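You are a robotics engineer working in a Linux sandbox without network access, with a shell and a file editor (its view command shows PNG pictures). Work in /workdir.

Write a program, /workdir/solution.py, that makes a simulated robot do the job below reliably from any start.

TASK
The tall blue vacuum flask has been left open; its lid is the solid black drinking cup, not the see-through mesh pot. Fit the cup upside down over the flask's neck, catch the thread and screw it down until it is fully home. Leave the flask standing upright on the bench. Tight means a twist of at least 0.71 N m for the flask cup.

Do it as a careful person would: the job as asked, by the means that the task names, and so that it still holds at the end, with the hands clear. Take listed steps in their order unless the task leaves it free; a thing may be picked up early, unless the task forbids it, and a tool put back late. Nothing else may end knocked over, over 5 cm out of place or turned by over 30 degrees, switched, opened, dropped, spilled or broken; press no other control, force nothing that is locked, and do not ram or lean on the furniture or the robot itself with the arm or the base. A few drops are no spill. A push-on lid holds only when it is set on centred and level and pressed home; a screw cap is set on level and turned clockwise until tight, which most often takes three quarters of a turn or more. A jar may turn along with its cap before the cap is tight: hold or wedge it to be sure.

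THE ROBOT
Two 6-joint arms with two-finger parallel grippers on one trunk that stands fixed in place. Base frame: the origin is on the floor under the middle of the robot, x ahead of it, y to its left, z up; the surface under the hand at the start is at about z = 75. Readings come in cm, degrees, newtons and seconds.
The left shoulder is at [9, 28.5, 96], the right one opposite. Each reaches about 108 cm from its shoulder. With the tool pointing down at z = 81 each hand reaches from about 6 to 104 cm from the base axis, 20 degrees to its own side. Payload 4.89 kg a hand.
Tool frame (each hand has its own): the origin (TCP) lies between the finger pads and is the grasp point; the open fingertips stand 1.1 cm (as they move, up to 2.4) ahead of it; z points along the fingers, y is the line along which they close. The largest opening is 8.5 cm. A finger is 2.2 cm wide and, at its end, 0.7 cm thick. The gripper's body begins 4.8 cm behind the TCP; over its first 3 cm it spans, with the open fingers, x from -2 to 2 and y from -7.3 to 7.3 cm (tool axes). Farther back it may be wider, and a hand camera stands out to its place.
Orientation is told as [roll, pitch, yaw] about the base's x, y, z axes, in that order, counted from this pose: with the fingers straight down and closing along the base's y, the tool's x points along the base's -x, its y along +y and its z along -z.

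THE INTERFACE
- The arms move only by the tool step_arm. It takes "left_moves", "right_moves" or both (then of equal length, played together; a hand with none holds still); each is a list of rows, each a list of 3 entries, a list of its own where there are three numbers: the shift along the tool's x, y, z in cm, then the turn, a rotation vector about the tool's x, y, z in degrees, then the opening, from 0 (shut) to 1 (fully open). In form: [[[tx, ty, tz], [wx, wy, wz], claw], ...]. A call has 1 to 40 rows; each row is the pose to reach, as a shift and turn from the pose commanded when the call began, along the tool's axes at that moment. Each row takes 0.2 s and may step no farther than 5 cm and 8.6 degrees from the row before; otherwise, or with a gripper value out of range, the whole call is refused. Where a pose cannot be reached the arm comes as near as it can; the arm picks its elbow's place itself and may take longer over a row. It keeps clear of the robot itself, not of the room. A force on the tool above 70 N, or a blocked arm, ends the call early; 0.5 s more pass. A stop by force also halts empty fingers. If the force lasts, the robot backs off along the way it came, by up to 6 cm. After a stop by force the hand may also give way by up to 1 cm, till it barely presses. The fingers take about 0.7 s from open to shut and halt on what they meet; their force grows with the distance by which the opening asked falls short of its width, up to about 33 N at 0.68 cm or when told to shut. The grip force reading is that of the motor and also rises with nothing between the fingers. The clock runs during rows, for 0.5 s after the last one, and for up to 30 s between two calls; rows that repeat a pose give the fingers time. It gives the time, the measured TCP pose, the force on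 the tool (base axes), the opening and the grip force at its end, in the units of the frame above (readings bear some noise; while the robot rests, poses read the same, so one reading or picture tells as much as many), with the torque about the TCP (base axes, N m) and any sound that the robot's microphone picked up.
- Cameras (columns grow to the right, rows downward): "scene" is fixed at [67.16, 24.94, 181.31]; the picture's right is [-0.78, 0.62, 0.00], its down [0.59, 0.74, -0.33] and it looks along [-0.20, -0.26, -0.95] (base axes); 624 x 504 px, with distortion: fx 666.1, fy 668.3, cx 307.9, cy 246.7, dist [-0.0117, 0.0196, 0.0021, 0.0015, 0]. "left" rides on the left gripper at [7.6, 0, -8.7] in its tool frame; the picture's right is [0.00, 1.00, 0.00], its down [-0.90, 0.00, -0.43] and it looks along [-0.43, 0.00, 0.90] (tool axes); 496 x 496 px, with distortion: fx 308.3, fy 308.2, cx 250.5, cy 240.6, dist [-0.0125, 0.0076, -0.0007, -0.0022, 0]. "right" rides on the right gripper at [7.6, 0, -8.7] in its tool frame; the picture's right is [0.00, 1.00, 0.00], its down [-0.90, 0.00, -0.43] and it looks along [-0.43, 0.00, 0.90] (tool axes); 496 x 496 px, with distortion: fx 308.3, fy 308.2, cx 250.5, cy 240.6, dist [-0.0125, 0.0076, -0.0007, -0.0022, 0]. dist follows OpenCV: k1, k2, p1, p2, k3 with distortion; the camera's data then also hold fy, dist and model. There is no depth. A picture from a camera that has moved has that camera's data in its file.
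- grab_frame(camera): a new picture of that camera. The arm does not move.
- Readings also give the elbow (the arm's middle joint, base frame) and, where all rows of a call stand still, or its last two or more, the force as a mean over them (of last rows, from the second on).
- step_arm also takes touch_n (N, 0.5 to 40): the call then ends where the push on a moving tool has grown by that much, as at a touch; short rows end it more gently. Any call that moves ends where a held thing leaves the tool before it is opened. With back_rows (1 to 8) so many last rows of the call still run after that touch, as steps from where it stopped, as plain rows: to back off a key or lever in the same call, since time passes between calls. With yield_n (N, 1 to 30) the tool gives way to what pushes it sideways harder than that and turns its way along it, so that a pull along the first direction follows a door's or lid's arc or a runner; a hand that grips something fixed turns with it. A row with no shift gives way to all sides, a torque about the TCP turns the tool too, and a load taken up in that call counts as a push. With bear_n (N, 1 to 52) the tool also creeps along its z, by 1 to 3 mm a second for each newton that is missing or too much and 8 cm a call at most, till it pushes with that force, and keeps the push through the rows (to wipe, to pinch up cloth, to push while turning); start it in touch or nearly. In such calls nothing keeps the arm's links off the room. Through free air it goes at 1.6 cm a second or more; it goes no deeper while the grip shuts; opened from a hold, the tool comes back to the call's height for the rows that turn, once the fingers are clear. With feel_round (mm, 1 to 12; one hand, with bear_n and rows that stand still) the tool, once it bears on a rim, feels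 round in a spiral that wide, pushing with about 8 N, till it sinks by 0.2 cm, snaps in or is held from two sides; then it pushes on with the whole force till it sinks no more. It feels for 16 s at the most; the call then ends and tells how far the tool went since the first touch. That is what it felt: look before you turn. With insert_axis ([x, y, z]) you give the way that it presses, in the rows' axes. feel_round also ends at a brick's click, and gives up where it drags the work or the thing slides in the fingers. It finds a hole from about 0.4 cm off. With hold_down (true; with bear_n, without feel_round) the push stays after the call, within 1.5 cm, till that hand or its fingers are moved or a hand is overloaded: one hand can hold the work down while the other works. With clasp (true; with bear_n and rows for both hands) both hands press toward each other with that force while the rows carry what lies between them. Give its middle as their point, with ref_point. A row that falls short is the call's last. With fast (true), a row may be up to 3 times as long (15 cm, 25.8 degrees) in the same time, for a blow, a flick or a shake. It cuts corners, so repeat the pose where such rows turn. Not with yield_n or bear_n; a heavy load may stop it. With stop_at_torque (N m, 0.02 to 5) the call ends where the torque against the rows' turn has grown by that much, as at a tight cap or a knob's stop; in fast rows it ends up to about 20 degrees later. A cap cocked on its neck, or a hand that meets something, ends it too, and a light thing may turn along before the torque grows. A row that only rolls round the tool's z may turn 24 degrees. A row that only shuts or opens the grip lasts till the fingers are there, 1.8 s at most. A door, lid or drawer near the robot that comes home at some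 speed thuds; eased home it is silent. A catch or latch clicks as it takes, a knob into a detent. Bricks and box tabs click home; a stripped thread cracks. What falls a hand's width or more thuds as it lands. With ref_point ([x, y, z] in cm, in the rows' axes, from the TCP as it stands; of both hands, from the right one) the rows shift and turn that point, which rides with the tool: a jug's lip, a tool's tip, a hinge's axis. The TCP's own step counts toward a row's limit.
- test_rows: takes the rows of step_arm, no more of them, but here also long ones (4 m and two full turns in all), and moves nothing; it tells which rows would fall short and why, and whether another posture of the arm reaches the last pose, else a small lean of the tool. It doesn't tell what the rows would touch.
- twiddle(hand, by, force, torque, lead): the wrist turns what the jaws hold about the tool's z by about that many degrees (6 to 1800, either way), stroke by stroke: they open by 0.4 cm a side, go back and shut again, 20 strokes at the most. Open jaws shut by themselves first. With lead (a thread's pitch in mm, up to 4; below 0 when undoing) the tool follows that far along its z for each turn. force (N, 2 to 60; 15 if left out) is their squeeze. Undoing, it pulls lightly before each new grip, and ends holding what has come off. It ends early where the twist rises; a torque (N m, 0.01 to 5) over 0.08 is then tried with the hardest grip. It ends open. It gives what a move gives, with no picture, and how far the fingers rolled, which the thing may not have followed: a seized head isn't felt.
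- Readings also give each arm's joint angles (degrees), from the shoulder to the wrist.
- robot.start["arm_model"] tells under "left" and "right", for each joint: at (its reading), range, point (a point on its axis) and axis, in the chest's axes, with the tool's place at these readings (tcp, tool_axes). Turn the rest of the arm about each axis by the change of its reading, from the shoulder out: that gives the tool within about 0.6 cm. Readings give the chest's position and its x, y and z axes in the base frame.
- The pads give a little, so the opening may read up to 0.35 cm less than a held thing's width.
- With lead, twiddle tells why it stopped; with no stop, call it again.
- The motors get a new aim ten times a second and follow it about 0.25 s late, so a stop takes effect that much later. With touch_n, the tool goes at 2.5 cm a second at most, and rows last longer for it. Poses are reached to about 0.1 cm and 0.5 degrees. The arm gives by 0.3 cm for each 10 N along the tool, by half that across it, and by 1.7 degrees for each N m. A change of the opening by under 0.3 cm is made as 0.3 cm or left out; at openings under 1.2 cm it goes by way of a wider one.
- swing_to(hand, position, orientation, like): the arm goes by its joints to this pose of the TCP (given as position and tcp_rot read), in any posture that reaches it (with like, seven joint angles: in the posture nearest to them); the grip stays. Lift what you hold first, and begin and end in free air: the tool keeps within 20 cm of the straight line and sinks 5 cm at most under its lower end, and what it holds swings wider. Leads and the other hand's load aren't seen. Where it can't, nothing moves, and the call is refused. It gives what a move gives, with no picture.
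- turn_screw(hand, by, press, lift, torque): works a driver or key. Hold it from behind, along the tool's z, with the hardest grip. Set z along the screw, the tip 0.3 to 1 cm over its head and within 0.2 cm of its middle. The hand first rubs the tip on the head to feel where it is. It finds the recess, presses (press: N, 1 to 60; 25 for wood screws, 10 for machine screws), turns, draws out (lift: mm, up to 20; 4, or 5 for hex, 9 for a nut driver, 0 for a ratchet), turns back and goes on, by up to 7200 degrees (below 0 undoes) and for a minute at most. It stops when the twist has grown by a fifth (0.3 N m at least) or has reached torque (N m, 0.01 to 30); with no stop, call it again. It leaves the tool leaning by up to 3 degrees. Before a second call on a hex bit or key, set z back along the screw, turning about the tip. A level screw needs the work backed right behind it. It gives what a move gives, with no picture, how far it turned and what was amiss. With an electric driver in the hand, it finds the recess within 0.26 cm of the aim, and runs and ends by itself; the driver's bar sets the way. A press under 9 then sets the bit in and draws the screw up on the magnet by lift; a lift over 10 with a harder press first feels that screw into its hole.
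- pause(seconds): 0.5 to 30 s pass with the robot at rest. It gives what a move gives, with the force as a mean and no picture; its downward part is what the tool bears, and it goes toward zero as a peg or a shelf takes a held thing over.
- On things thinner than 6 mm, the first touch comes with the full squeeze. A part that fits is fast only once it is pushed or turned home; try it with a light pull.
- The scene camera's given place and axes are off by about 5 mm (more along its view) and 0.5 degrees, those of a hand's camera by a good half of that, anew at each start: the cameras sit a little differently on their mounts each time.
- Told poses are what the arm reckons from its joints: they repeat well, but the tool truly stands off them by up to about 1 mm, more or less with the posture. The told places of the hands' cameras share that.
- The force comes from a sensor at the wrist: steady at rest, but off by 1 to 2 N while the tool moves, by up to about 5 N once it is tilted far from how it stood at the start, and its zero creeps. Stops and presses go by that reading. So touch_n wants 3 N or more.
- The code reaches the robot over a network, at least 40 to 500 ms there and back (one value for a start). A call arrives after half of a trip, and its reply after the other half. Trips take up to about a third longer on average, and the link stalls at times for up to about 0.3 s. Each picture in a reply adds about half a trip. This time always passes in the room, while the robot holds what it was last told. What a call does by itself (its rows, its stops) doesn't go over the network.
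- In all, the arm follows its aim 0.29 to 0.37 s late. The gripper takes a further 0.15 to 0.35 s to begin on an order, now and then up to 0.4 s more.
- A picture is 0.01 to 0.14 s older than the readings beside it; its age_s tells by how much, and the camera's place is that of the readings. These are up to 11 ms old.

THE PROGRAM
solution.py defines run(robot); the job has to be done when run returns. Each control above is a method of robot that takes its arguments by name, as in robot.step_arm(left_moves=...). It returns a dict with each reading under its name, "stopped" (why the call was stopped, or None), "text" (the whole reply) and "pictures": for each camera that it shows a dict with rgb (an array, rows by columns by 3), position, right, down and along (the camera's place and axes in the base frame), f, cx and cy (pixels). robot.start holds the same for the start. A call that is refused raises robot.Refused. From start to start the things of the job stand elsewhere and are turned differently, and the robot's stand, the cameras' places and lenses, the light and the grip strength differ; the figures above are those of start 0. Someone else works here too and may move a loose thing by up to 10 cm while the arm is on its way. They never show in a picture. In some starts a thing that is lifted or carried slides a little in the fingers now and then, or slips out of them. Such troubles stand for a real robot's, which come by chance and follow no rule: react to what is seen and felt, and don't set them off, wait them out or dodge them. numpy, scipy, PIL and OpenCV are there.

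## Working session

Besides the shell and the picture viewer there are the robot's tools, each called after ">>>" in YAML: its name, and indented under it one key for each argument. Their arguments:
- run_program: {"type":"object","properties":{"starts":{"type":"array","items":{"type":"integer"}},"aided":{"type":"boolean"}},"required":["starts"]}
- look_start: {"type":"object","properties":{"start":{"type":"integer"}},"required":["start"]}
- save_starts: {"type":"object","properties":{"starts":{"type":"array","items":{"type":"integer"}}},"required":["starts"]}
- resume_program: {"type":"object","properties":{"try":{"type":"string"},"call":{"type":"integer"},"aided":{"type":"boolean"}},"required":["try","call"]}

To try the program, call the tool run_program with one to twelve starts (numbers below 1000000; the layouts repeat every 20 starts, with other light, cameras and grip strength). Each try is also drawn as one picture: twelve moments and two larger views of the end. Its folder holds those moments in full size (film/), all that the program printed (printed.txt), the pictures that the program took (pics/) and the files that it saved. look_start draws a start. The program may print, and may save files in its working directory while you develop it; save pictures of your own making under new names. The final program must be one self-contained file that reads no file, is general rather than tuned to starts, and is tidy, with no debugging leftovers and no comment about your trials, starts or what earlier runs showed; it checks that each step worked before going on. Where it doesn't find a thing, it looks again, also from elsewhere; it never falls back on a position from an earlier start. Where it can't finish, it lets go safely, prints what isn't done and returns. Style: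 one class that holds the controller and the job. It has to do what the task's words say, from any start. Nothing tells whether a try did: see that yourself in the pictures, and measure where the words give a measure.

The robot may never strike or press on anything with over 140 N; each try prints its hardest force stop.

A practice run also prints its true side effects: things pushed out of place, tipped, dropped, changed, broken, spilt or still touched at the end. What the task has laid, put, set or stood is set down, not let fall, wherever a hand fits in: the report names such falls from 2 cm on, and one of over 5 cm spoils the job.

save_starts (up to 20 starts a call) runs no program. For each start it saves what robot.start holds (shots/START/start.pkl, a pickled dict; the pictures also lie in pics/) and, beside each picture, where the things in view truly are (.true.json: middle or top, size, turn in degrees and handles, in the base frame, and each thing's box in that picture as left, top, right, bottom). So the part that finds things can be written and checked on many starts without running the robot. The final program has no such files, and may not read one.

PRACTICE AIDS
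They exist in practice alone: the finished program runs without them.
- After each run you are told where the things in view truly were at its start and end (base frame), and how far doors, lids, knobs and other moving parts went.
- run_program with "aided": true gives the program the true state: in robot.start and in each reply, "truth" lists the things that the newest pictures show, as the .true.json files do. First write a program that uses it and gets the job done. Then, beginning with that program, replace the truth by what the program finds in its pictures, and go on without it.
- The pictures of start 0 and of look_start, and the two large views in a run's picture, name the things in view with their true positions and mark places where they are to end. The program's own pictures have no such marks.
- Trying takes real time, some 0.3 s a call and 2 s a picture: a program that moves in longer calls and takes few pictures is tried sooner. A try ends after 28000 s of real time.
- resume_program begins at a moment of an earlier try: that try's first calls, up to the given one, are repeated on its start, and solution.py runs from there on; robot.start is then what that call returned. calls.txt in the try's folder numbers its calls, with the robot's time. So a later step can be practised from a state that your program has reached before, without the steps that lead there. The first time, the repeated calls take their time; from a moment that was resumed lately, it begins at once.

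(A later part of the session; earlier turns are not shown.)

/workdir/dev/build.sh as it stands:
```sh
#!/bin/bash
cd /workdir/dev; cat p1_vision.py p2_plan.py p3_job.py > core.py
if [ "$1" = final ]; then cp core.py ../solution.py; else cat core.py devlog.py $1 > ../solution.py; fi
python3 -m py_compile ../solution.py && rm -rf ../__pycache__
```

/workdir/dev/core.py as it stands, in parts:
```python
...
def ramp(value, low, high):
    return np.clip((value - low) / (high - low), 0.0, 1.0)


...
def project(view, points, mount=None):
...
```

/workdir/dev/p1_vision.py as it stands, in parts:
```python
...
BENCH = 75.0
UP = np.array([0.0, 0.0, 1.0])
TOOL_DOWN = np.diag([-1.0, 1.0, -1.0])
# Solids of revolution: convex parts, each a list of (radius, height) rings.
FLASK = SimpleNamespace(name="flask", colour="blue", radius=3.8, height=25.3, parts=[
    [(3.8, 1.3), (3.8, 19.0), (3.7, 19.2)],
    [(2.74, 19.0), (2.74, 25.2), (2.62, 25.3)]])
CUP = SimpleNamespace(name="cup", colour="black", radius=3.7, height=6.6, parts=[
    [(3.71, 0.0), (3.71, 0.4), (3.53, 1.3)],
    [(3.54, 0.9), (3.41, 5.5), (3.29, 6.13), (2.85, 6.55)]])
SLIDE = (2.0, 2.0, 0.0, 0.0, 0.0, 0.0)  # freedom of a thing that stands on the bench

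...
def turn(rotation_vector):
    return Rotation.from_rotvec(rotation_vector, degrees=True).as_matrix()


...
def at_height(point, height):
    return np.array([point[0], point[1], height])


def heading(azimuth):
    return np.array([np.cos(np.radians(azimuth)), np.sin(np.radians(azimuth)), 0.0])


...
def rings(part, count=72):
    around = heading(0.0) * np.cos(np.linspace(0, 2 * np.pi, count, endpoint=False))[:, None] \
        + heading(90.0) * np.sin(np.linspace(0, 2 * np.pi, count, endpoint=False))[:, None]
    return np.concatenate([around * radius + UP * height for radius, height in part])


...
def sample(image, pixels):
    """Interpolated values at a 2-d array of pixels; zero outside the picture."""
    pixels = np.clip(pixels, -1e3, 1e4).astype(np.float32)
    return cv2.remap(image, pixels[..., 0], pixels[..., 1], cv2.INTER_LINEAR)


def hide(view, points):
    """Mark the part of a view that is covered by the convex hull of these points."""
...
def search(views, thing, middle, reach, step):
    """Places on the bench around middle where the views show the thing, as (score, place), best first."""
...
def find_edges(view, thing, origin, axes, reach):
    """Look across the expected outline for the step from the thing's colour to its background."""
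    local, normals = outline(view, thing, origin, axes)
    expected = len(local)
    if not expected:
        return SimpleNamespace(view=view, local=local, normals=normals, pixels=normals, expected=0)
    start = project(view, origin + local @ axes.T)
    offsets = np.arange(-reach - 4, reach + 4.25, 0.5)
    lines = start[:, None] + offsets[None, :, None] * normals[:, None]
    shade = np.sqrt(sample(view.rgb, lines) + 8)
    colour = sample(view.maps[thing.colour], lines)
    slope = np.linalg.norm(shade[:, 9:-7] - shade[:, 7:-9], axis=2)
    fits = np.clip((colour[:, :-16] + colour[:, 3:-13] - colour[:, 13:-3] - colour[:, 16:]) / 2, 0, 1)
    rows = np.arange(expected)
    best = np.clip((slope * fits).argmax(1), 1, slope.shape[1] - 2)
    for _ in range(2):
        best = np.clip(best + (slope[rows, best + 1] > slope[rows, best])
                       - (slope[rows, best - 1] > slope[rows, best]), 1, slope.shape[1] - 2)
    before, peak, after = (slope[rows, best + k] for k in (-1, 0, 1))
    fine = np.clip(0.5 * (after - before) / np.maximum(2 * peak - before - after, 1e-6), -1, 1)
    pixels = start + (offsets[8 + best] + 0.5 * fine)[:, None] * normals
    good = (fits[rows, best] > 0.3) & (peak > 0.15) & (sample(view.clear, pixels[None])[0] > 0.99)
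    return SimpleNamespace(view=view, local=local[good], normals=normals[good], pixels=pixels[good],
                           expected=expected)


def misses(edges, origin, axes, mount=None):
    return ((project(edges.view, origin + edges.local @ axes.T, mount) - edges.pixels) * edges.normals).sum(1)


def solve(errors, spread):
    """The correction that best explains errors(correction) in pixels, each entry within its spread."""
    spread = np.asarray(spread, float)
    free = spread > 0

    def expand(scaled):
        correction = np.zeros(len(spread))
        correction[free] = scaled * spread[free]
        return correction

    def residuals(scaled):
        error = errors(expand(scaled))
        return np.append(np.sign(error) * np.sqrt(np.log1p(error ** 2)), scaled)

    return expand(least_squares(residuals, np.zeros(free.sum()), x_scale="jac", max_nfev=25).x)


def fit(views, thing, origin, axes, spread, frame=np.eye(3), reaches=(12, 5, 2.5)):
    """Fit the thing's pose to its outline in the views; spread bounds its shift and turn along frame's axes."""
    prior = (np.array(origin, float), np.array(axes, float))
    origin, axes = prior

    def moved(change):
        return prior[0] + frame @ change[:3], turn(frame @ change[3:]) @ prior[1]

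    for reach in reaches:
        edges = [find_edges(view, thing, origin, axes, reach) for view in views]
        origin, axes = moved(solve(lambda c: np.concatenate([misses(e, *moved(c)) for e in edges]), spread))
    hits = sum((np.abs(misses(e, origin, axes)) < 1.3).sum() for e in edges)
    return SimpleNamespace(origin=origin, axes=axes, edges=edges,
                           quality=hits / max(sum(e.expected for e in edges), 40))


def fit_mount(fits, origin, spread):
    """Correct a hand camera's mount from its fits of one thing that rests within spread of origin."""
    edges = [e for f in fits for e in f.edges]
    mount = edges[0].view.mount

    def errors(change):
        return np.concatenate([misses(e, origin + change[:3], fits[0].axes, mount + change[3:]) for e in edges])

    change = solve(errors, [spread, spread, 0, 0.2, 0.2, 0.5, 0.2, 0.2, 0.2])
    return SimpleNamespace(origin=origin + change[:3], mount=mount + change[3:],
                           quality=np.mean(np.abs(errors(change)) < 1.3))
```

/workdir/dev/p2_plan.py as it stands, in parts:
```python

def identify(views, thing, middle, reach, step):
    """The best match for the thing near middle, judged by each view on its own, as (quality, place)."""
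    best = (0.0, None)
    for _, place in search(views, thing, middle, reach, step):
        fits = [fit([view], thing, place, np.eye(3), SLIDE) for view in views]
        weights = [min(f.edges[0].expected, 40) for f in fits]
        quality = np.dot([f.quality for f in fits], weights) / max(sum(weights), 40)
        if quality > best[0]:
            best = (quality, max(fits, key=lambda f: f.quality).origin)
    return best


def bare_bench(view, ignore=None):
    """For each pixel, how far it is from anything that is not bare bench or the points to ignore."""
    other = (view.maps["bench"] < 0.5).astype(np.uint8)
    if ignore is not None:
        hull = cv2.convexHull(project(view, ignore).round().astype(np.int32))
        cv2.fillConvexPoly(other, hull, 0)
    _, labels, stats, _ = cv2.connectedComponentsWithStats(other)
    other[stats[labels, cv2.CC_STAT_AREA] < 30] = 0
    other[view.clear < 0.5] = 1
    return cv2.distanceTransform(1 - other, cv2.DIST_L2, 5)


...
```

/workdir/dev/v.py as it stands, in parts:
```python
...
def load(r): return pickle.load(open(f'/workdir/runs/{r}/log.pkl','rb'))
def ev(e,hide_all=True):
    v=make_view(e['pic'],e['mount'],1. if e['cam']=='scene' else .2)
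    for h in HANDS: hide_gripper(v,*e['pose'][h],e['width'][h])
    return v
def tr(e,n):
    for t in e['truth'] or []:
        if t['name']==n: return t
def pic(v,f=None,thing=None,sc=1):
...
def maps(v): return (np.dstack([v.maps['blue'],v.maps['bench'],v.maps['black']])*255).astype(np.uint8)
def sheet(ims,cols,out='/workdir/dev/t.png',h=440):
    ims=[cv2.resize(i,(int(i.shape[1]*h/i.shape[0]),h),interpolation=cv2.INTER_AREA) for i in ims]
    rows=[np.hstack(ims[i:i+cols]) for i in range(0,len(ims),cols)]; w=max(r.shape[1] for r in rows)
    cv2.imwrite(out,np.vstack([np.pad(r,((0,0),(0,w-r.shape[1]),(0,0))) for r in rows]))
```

```bash
cd /workdir/dev; python3 - <<'E'
p='p1_vision.py'; s=open(p).read()
s=s.replace('''FLASK = SimpleNamespace(name="flask", colour="blue", radius''','''FLASK = SimpleNamespace(name="flask", colour="blue", shiny=True, radius''')
s=s.replace('''CUP = SimpleNamespace(name="cup", colour="black", radius''','''CUP = SimpleNamespace(name="cup", colour="black", shiny=False, radius''')
s=s.replace('''SLIDE = (2.0, 2.0, 0.0, 0.0, 0.0, 0.0)  # freedom of a thing that stands on the bench''','''SLIDE = (2.0, 2.0, 0.0, 0.0, 0.0, 20.0)  # freedom of a thing that rests on the bench''')
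s=s.replace('''    colour = sample(view.maps[thing.colour], lines)
''','''    colours = np.array([sample(view.maps[thing.colour], lines), thing.shiny * (1 - sample(view.maps["bench"], lines))])
''')
s=s.replace('''    fits = np.clip((colour[:, :-16] + colour[:, 3:-13] - colour[:, 13:-3] - colour[:, 16:]) / 2, 0, 1)
''','''    fits = (colours[..., :-16] + colours[..., 3:-13] - colours[..., 13:-3] - colours[..., 16:]).max(0).clip(0) / 2
''')
s=s.replace('''def solve(errors, spread):''','''def match(edges, origin, axes, mount=None):
    """The share of the expected outline that the pictures bear out."""
    hits = 0
    for e in edges:
        depth = np.linalg.norm(origin + e.local @ axes.T - e.view.position, axis=1)
        hits += (np.abs(misses(e, origin, axes, mount)) < np.maximum(1.3, 0.08 * e.view.focal[0] / depth)).sum()
    return hits / max(sum(e.expected for e in edges), 40)


def solve(errors, spread):''')
s=s.replace('''    hits = sum((np.abs(misses(e, origin, axes)) < 1.3).sum() for e in edges)
    return SimpleNamespace(origin=origin, axes=axes, edges=edges,
                           quality=hits / max(sum(e.expected for e in edges), 40))''','''    return SimpleNamespace(origin=origin, axes=axes, edges=edges, quality=match(edges, origin, axes))''')
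s=s.replace('''    return SimpleNamespace(origin=origin + change[:3], mount=mount + change[3:],
                           quality=np.mean(np.abs(errors(change)) < 1.3))''','''    origin, mount = origin + change[:3], mount + change[3:]
    return SimpleNamespace(origin=origin, mount=mount, quality=match(edges, origin, fits[0].axes, mount))''')
open(p,'w').write(s)
E
./build.sh; python3 - <<'E'
from v import *; import glob,os
for r in sorted(os.path.basename(x) for x in glob.glob('/workdir/runs/01[12]_*')):
    o=r
    for e in load(r):
        if e['tag'] in('inspect_flask','aim_cup','hold_flask'):
            t=tr(e,'vacuum flask')
            if not t: continue
            v=ev(e); t=at_height(t['centre'],75)
            if e['tag']=='aim_cup':
                p,a=e['pose'][e['cam']]; hide(v,p+a@(UP*3.8)+rings([(3.9,0),(3.9,6.6)]))
            f=fit([v],FLASK,e['flask'],np.eye(3),SLIDE); o+=' %s%.2f/%.2f'%(e['tag'][0],f.quality,np.linalg.norm(f.origin-t))
    print(o)
E
python3 h.py | cut -c1-32
```

```text
011_start0 i0.86/0.32 i0.98/0.37 i0.86/0.35 i0.98/0.27 i0.92/0.26 i0.92/0.25 h0.96/0.09 h1.00/0.05 h0.58/0.03 a1.00/0.03
012_start21 i0.80/0.91 i0.77/0.57 i0.90/0.50 i0.86/0.19 i0.81/0.11 i0.91/0.10 h0.90/0.02 h0.68/0.03 h0.61/0.05 a0.64/0.19
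012_start27 i0.78/0.17 i0.93/0.16 i0.76/0.18 i0.73/0.16 i0.77/0.04 i0.74/0.16 h0.78/0.35 h0.64/0.21 h0.44/0.20 a1.00/0.03
012_start29 i0.95/0.28 i0.89/0.26 i0.85/0.26 i0.97/0.37 i0.97/0.34 i1.00/0.36 h0.99/0.03 h0.98/0.03 h0.99/0.04 a0.97/0.04
012_start32 i0.79/0.30 i0.74/0.50 i0.70/0.68 i0.67/0.63 i0.80/0.42 i0.75/0.37 i0.99/0.29 i0.91/0.30 i0.94/0.26 h0.98/0.06 h0.98/0.06 h1.00/0.11
012_start34 i0.94/0.14 i0.85/0.18 i0.86/0.21 i1.00/0.24 i0.91/0.21 i1.00/0.22 h0.97/0.06 h0.97/0.09 h0.00/0.04 a0.43/0.05 i0.80/0.06 i0.89/0.03 i0.87/0.10 i1.00/0.02 i0.89/0.02 i1.00/0.02 h0.92/0.14 h1.00/0.13 h0.99/0.14 a0.47/0.06
012_start37 i0.89/0.15 i0.89/0.05 i0.89/0.19 i0.97/0.31 i0.87/0.19 i0.99/0.23 h1.00/0.07 h0.99/0.05 h0.57/0.29 a1.00/0.14
 0 q0.89 e1.1 q0.96 e1.5 0.7s | 
 1 q0.87 e0.7 q0.99 e0.6 0.8s | 
 2 q0.79 e0.2 q0.94 e0.2 0.8s | 
 3 q0.83 e0.1 q0.95 e0.5 0.8s | 
 4 q0.83 e0.5 q0.91 e0.6 0.7s | 
 5 q0.84 e0.9 q0.97 e1.0 0.8s | 
 6 q0.81 e0.5 q0.95 e0.0 0.7s | 
 7 q0.74 e0.6 q0.95 e0.4 0.8s | 
 8 q0.70 e0.2 q0.96 e0.3 0.8s | 
 9 q0.90 e0.4 q0.82 e0.4 0.6s | 
10 q0.98 e0.6 q0.80 e0.1 0.8s | 
11 q0.93 e1.1 q0.84 e1.1 0.8s | 
12 q0.83 e0.2 q0.75 e0.8 0.8s | 
13 q0.89 e0.5 q0.89 e1.1 0.9s | 
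14 q0.80 e0.7 q0.97 e0.4 0.9s | 
15 q0.82 e0.7 q0.93 e1.0 0.8s | 
16 q0.90 e1.0 q0.95 e0.5 0.8s | 
17 q0.89 e0.3 q0.74 e0.2 0.7s | 
18 q0.93 e0.6 q0.81 e0.7 0.7s | 
19 q0.87 e0.2 q0.95 e1.2 0.7s | 
{'left': namespace(side=np.float
       [ -95.,  112.],
       [   0.,    0.],
       [   2.,  164.],
       [ -66.,  273.],
       [-170.,  170.],
       [-175.,  175.]]), upper=n
       [ -95.,  112.],
       [   0.,    0.],
       [   2.,  164.],
       [ -66.,  273.],
       [-170.,  170.],
       [-175.,  175.]]), upper=n
```

```bash
cd /workdir/dev; python3 - <<'E'
p='p1_vision.py'; s=open(p).read()
s=s.replace('''SLIDE = (2.0, 2.0, 0.0, 0.0, 0.0, 20.0)  # freedom of a thing that rests on the bench
''','')
s=s.replace('''def fit_mount(''','''def fit_resting(views, thing, origin, axes=np.eye(3)):
    """Fit a thing that can only slide on what it rests on, and turn there if it lies."""
    return fit(views, thing, origin, axes, (2, 2, 0, 0, 0, 20 if abs(axes[2, 2]) < 0.5 else 0))


def fit_mount(''')
open(p,'w').write(s)
p='p2_plan.py'; s=open(p).read()
a=s.index('def identify'); b=s.index('def bare_bench')
s=s[:a]+'''def middle_of(cup):
    return cup.origin + cup.axes[:, 2] * CUP.height / 2


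def attitudes(thing, place):
    """The poses in which a thing may rest at a place: the cup stands either way up or lies."""
    poses = [(place, np.eye(3))]
    if thing is CUP:
        poses.append((place + UP * CUP.height, TOOL_DOWN))
        poses += [(place + UP * CUP.radius - heading(azimuth) * CUP.height / 2, turn(azimuth * UP) @ turn([0, 90, 0]))
                  for azimuth in range(0, 360, 45)]
    return poses


def identify(views, thing, middle, reach, step):
    """The best match for the thing near middle, judged by each view on its own, as (quality, place)."""
    best = (0.0, np.array([middle[0], middle[1], BENCH]))
    for _, place in search(views, thing, middle, reach, step):
        for pose in attitudes(thing, place):
            fits = [fit_resting([view], thing, *pose) for view in views]
            weights = [min(f.edges[0].expected, 40) for f in fits]
            quality = np.dot([f.quality for f in fits], weights) / max(sum(weights), 40)
            if quality > best[0]:
                found = max(fits, key=lambda f: f.quality)
                best = (quality, at_height(middle_of(found), BENCH))
            if best[0] > 0.85:
                return best
    return best


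'''+s[b:]
open(p,'w').write(s)
E
./build.sh; python3 - <<'E'
from v import *; import glob,os
for r in sorted(os.path.basename(x) for x in glob.glob('/workdir/runs/01[12]_*')):
    o=r
    for e in load(r):
        if e['tag'] in('aim_cup','hold_flask'):
            t=tr(e,'vacuum flask')
            if not t: continue
            v=ev(e); t=at_height(t['centre'],75)
            if e['tag']=='aim_cup':
                p,a=e['pose'][e['cam']]; hide(v,p+a@(UP*3.8)+rings([(3.9,0),(3.9,6.6)]))
            f=fit_resting([v],FLASK,e['flask']); o+=' %s%.2f/%.2f'%(e['tag'][0],f.quality,np.linalg.norm(f.origin-t))
    print(o)
L=[e for e in load('012_start32') if e['tag']=='survey'][6:21]
V=[ev(e) for e in L]
import time
for g in [V[:3]]+[V[i:i+2] for i in range(3,15,2)]:
    t=time.time(); print(identify(g,CUP,(62,0),45,1.),round(time.time()-t,1))
E
python3 h.py | cut -c1-32 | head -20 | tr '\n' ' '
```

```text
011_start0 h0.98/0.09 h0.99/0.08 h1.00/0.06 a1.00/0.03
012_start21 h0.75/0.08 h0.71/0.13 h0.69/0.07 a0.60/0.11
012_start27 h0.76/0.41 h0.54/0.28 h0.45/0.22 a1.00/0.03
012_start29 h0.99/0.06 h0.98/0.04 h0.97/0.04 a0.98/0.04
012_start32 h0.92/0.13 h0.97/0.11 h0.99/0.12
012_start34 h0.87/0.13 h0.94/0.12 h0.98/0.10 a0.45/0.06 h0.86/0.18 h0.95/0.17 h1.00/0.16 a0.42/0.05
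012_start37 h1.00/0.09 h0.99/0.07 h1.00/0.06 a1.00/0.14
(np.float64(0.5504306751875522), array([42.67100476, 21.17385263, 75.        ])) 2.2
(np.float64(0.503061224489796), array([38.36942872,  3.22250761, 75.        ])) 1.9
(np.float64(0.8431372549019608), array([52.38035385,  7.47803701, 75.        ])) 2.2
(np.float64(0.6147058823529411), array([ 61.74177055, -16.9392213 ,  75.        ])) 1.6
(np.float64(0.43254716981132074), array([ 63.86999951, -17.94160714,  75.        ])) 1.5
(np.float64(0.4591503267973856), array([ 62.69705724, -16.47769857,  75.        ])) 2.1
(np.float64(0.5942622950819672), array([44.30463218, 18.16531173, 75.        ])) 2.4
 0 q0.84 e0.4 q0.90 e1.5 0.5s |   1 q0.86 e0.7 q0.90 e0.6 0.3s |   2 q0.86 e0.2 q0.93 e0.2 0.4s |   3 q0.87 e0.1 q0.96 e0.5 0.3s |   4 q0.76 e0.5 q0.89 e0.5 0.5s |   5 q0.82 e0.0 q0.96 e1.0 1.4s |   6 q0.80 e0.4 q0.96 e0.0 0.5s |   7 q0.81 e0.5 q0.89 e0.4 0.5s |   8 q0.68 e0.3 q0.94 e0.9 0.5s |   9 q0.87 e0.4 q0.81 e0.9 2.4s |  10 q0.96 e0.6 q0.80 e0.1 2.9s |  11 q0.93 e1.1 q0.83 e1.1 2.9s |  12 q0.88 e0.2 q0.77 e0.7 3.2s |  13 q0.89 e0.5 q0.90 e1.1 0.3s |  14 q0.91 e0.3 q0.94 e0.4 0.4s |  15 q0.75 e0.7 q0.88 e1.0 1.3s |  16 q0.89 e1.0 q0.96 e0.9 1.2s |  17 q0.86 e0.3 q0.74 e0.2 2.8s |  18 q0.92 e0.6 q0.81 e0.7 2.6s |  19 q0.84 e0.2 q0.87 e1.2 1.1s |  
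```

```bash
cd /workdir/dev; python3 - <<'E'
from v import *
L=[e for e in load('012_start32') if e['tag']=='survey'][6:21]
V=[ev(e) for e in L]
ims=[]
for i in (0,4,6,8,10,12,14,13):
    v=V[i]; f=fit_resting([v],CUP,np.array([62,-17.5,81.6]),TOOL_DOWN); print(i,L[i]['cam'],round(f.quality,2),f.origin.round(1),f.edges[0].expected)
    ims+=[pic(v,f,CUP)]
ims+=[maps(V[i]) for i in (0,4,6,8)]
sheet(ims,4)
E
```

```text
0 left 0.0 [ 62.  -17.5  81.6] 0
4 right 0.42 [ 61.1 -17.5  81.6] 52
6 left 0.33 [ 61.6 -16.9  81.6] 54
8 right 0.7 [ 61.7 -16.9  81.6] 50
10 left 0.2 [ 61.7 -16.7  81.6] 11
12 right 0.41 [ 60.9 -17.4  81.6] 54
14 left 0.52 [ 61.4 -16.8  81.6] 56
13 scene 0.37 [ 62.8 -16.9  81.6] 51
```

View /workdir/dev/t.png

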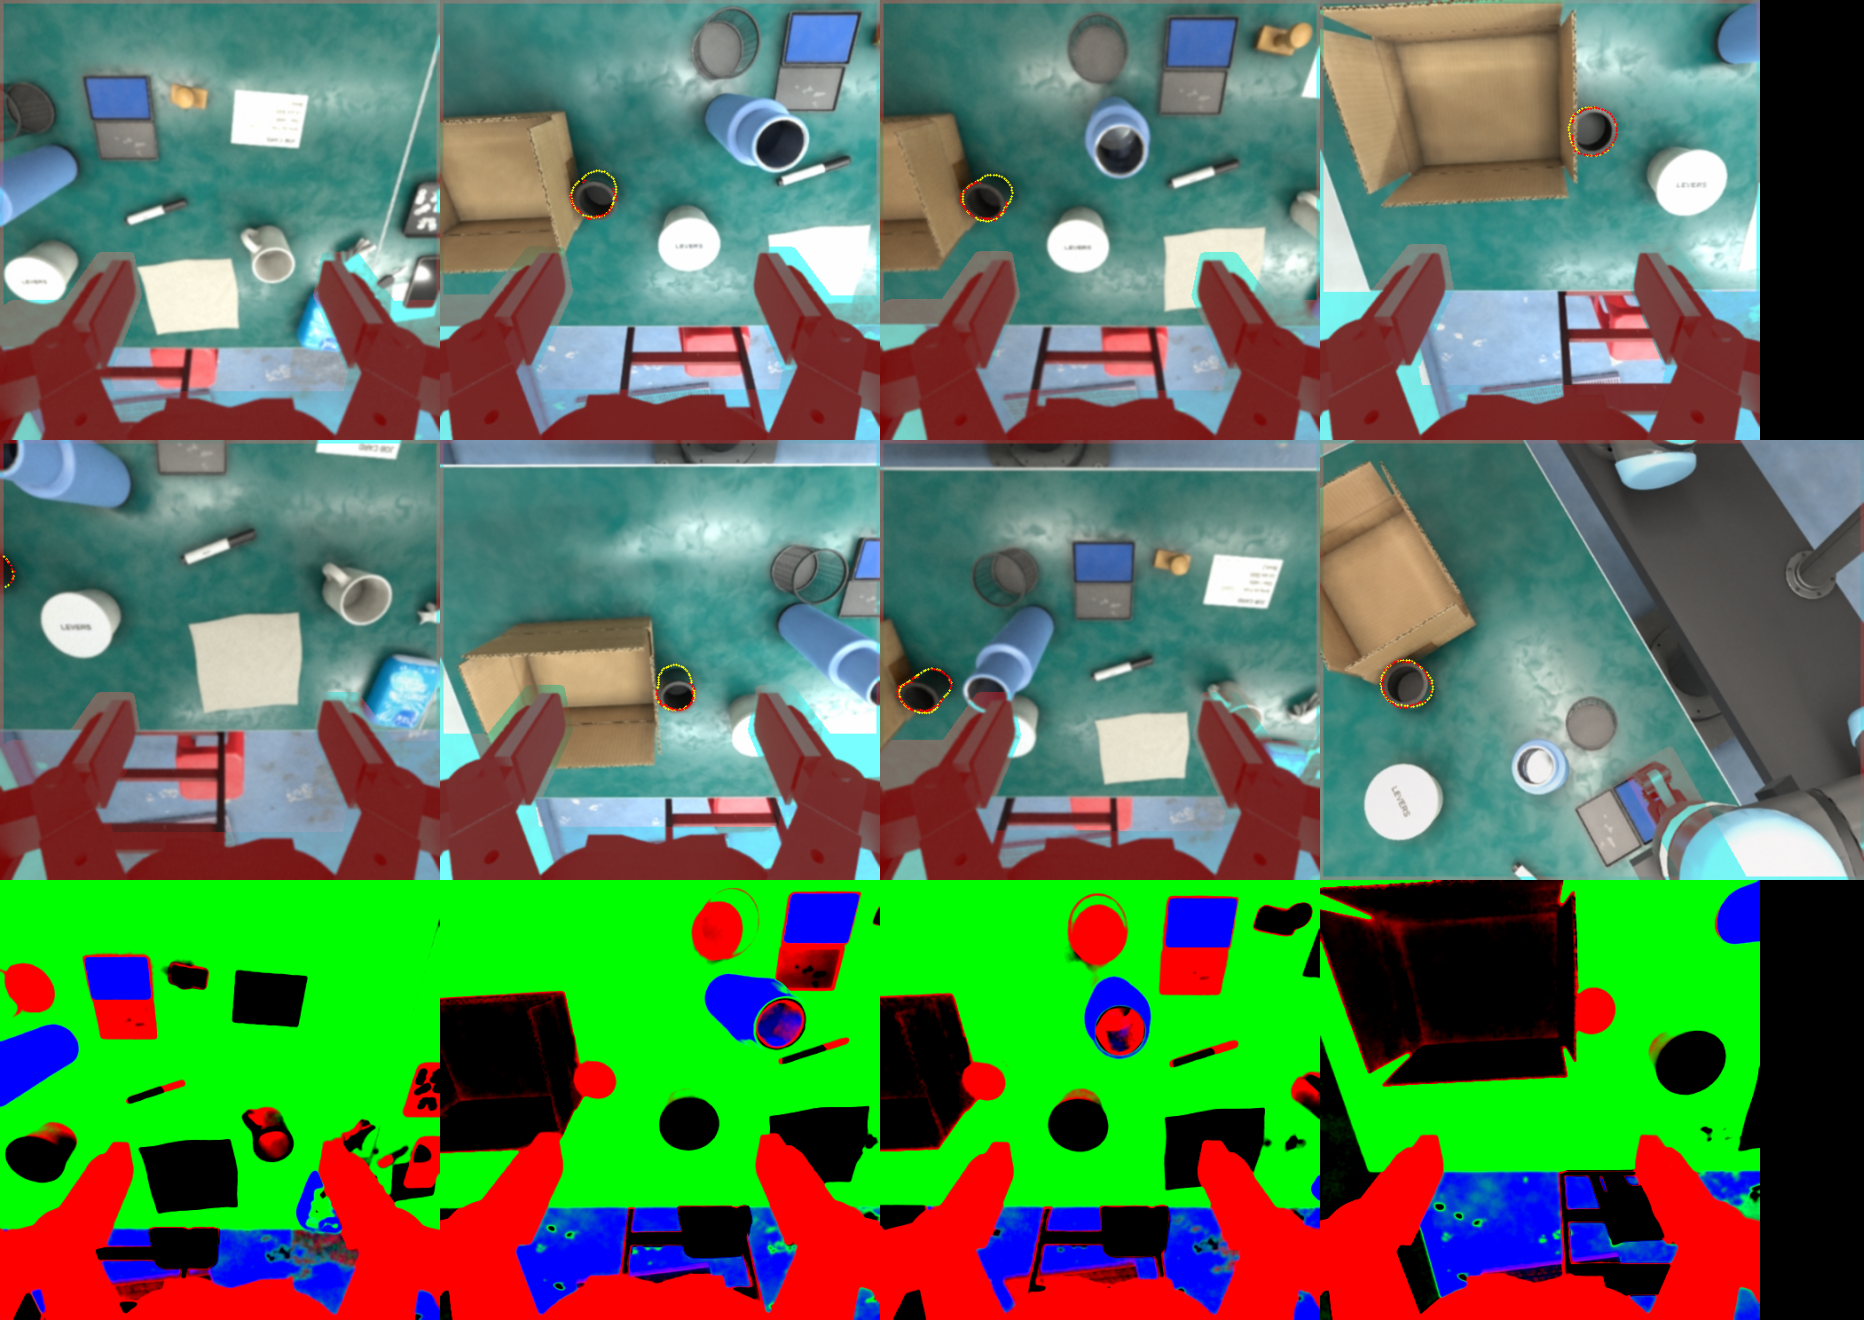

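```bash
cd /workdir/dev; python3 - <<'E'
from v import *
ims=[]
L=[e for e in load('012_start32') if e['tag']=='survey'][6:21]
sel=[(L[6],(61.7,-16.9)),(L[12],(61.7,-16.9)),(L[13],(61.7,-16.9))]
for r in ('012_start21','012_start29','012_start37'):
    e=[e for e in load(r) if e['tag']=='take_cup'][2]; sel.append((e,e['cup'][:2]))
rows=[[],[],[]]
for e,c in sel:
    v=ev(e); p=project(v,np.array([[*c,78.]]))[0].round().astype(int); s=int(7*v.focal[0]/np.linalg.norm(v.position-[*c,78]))
    crop=lambda im: cv2.resize(cv2.getRectSubPix(np.ascontiguousarray(im),(2*s,2*s),(float(p[0]),float(p[1]))),(300,300),interpolation=cv2.INTER_CUBIC)
    g=v.rgb[...,1]; ref=np.median(g[v.maps['bench']>.5]); print(ref)
    rows[0].append(crop((v.rgb[:,:,::-1]*1.3).clip(0,255).astype(np.uint8))); rows[1].append(crop(maps(v)))
    q=g/ref; rows[2].append(crop(np.dstack([q<.4,q<.5,q<.6]).astype(np.uint8)*255))
cv2.imwrite('t.png',np.vstack([np.hstack(r) for r in rows]))
E
```

```text
120.796036
150.19035
139.26941
136.65363
85.991875
103.16388
```

View /workdir/dev/t.png

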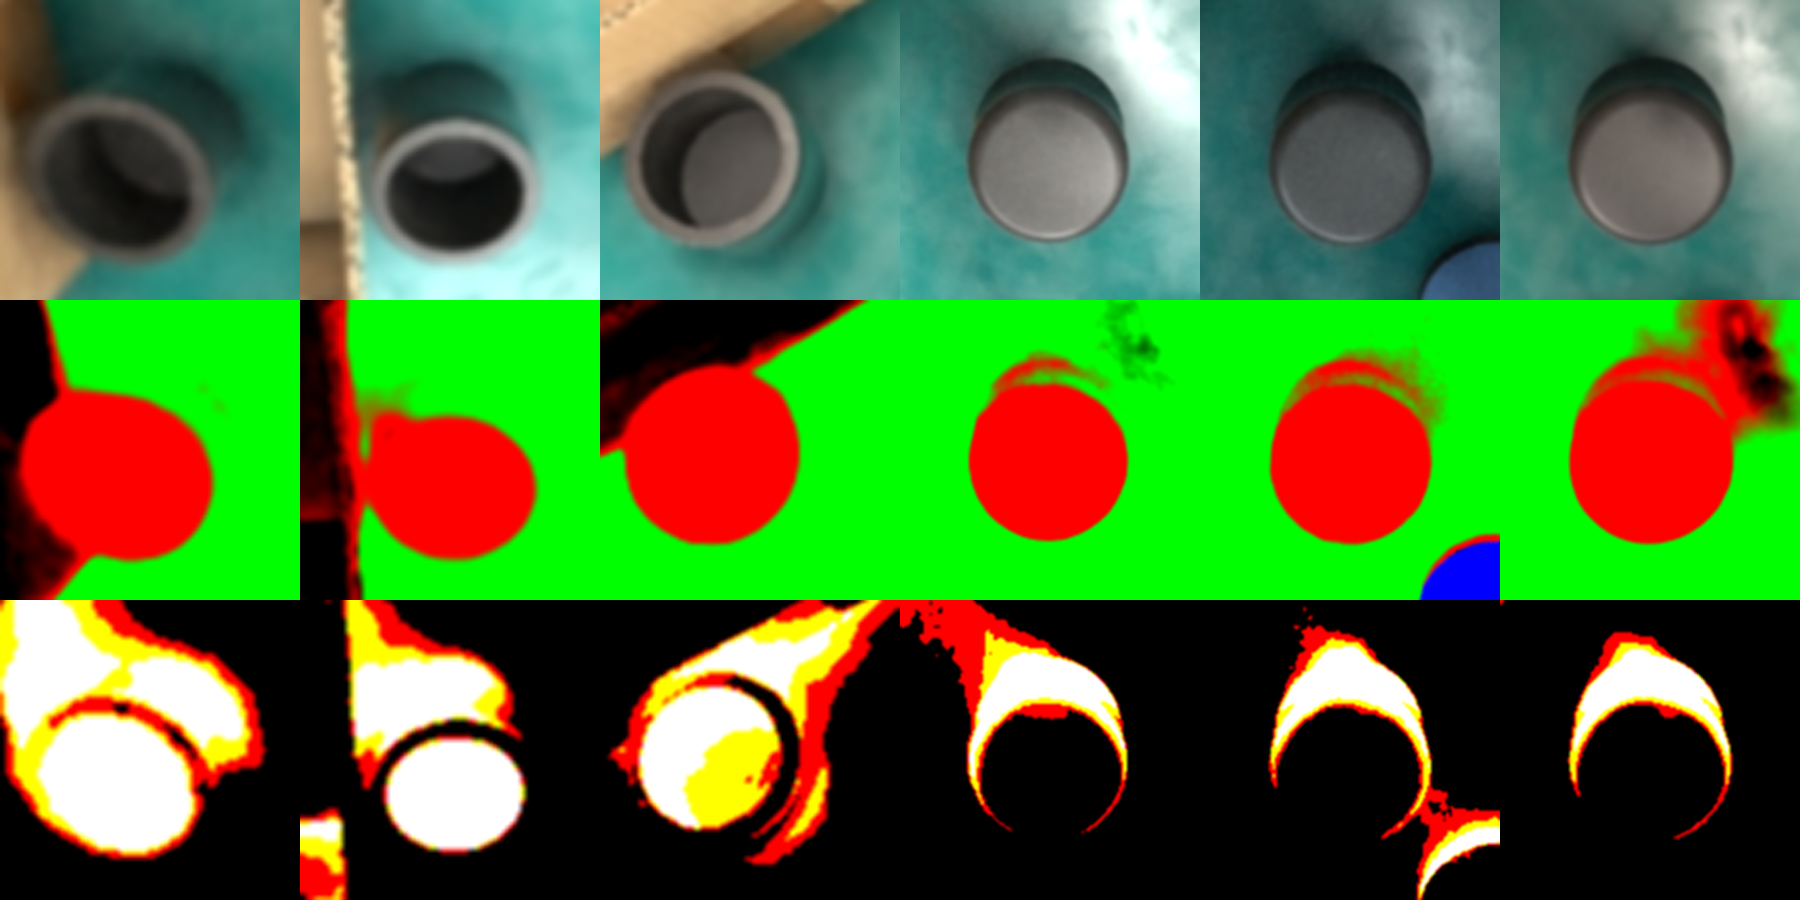

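```bash
cd /workdir/dev; cat > w.py <<'E'
from v import *; import glob,os,collections
np.set_printoptions(suppress=True,precision=2)
def vv(e,lo):
    v=ev(e)
    if lo:
        r,g,b=np.moveaxis(v.rgb,2,0); ref=np.median(g[v.maps['bench']>.5])
        v.maps['black']=np.maximum(v.maps['black'],v.maps['bench']*(1-ramp(g/ref,lo,lo+.12))).astype(np.float32)
    return v
R=sorted(os.path.basename(x) for x in glob.glob('/workdir/runs/01[12]_*')); D={r:load(r) for r in R}
for lo in (0,.25,.32,.4):
    res=collections.defaultdict(list)
    for r in R:
        L=[e for e in D[r] if e['tag']=='take_cup'][:6]
        for k,e in enumerate(L[:5]):
            t=next(tr(x,'flask cup') for x in L[::-1] if tr(x,'flask cup')); t=at_height(t['centre'],75)
            f=fit_resting([vv(e,lo)],CUP,e['cup']); res[k].append([*((f.origin-t)@e['pose'][e['cam']][1])[:2],f.quality])
        for e in D[r]:
            if e['tag']=='aim_cup' and tr(e,'flask cup'):
                p,a=e['pose'][e['cam']]; f=fit([vv(e,lo)],CUP,p+a@(UP*3.8),a@TOOL_DOWN,(1,.15,1,0,3,0),a); d=(f.origin-np.array(tr(e,'flask cup')['centre'])+UP*3.3)@a
                res['hand'].append([d[0],d[2],f.quality])
    print(lo,*[f'{k}:{np.mean(v,0)}±{np.std(v,0)[:2]}' for k,v in res.items()],sep='\n   ')
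    L=[e for e in D['012_start32'] if e['tag']=='survey'][6:21]
    V=[vv(L[i],lo) for i in (4,6,8,12,14)]
    print('   fallen',[round(fit_resting(V,CUP,*p).quality,2) for p in attitudes(CUP,np.array([61.6,-17.,75]))])
    print('   pot',[round(fit_resting(V,CUP,*p).quality,2) for p in attitudes(CUP,np.array([38,4.,75]))])
E
python3 w.py
```

```text
0
   0:[-0.08 -0.03  0.74]±[0.06 0.08]
   1:[ 0.1  -0.01  0.72]±[0.06 0.05]
   2:[0.15 0.   0.61]±[0.08 0.05]
   3:[ 0.05 -0.01  0.81]±[0.05 0.03]
   4:[ 0.07 -0.02  0.67]±[0.05 0.03]
   hand:[ 0.08 -0.24  0.69]±[0.08 0.12]
   fallen [np.float64(0.32), np.float64(0.37), np.float64(0.26), np.float64(0.24), np.float64(0.27), np.float64(0.27), np.float64(0.3), np.float64(0.32), np.float64(0.28), np.float64(0.32)]
   pot [np.float64(0.25), np.float64(0.22), np.float64(0.2), np.float64(0.2), np.float64(0.22), np.float64(0.2), np.float64(0.19), np.float64(0.2), np.float64(0.24), np.float64(0.25)]
0.25
   0:[-0.09 -0.03  0.75]±[0.06 0.09]
   1:[ 0.1  -0.01  0.73]±[0.05 0.05]
   2:[ 0.14 -0.    0.63]±[0.07 0.05]
   3:[ 0.05 -0.01  0.81]±[0.05 0.03]
   4:[ 0.07 -0.02  0.66]±[0.05 0.03]
   hand:[ 0.08 -0.24  0.69]±[0.08 0.12]
   fallen [np.float64(0.4), np.float64(0.43), np.float64(0.29), np.float64(0.27), np.float64(0.3), np.float64(0.28), np.float64(0.32), np.float64(0.26), np.float64(0.3), np.float64(0.33)]
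   pot [np.float64(0.25), np.float64(0.22), np.float64(0.2), np.float64(0.2), np.float64(0.22), np.float64(0.2), np.float64(0.19), np.float64(0.2), np.float64(0.24), np.float64(0.25)]
0.32
   0:[-0.08 -0.03  0.79]±[0.06 0.09]
   1:[ 0.1  -0.01  0.71]±[0.06 0.05]
   2:[0.14 0.   0.64]±[0.07 0.05]
   3:[ 0.06 -0.01  0.83]±[0.05 0.03]
   4:[ 0.07 -0.02  0.67]±[0.06 0.04]
   hand:[ 0.08 -0.24  0.69]±[0.08 0.12]
   fallen [np.float64(0.46), np.float64(0.5), np.float64(0.33), np.float64(0.29), np.float64(0.28), np.float64(0.33), np.float64(0.3), np.float64(0.24), np.float64(0.32), np.float64(0.35)]
   pot [np.float64(0.28), np.float64(0.22), np.float64(0.17), np.float64(0.2), np.float64(0.23), np.float64(0.18), np.float64(0.15), np.float64(0.2), np.float64(0.23), np.float64(0.25)]
0.4
   0:[-0.07 -0.03  0.83]±[0.05 0.08]
   1:[ 0.12 -0.02  0.69]±[0.07 0.05]
   2:[ 0.16 -0.    0.63]±[0.08 0.05]
   3:[ 0.06 -0.01  0.84]±[0.05 0.03]
   4:[ 0.08 -0.02  0.66]±[0.06 0.04]
   hand:[ 0.08 -0.24  0.69]±[0.08 0.12]
   fallen [np.float64(0.46), np.float64(0.5), np.float64(0.33), np.float64(0.29), np.float64(0.32), np.float64(0.38), np.float64(0.32), np.float64(0.28), np.float64(0.37), np.float64(0.35)]
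   pot [np.float64(0.27), np.float64(0.21), np.float64(0.18), np.float64(0.23), np.float64(0.19), np.float64(0.2), np.float64(0.15), np.float64(0.18), np.float64(0.23), np.float64(0.24)]
```

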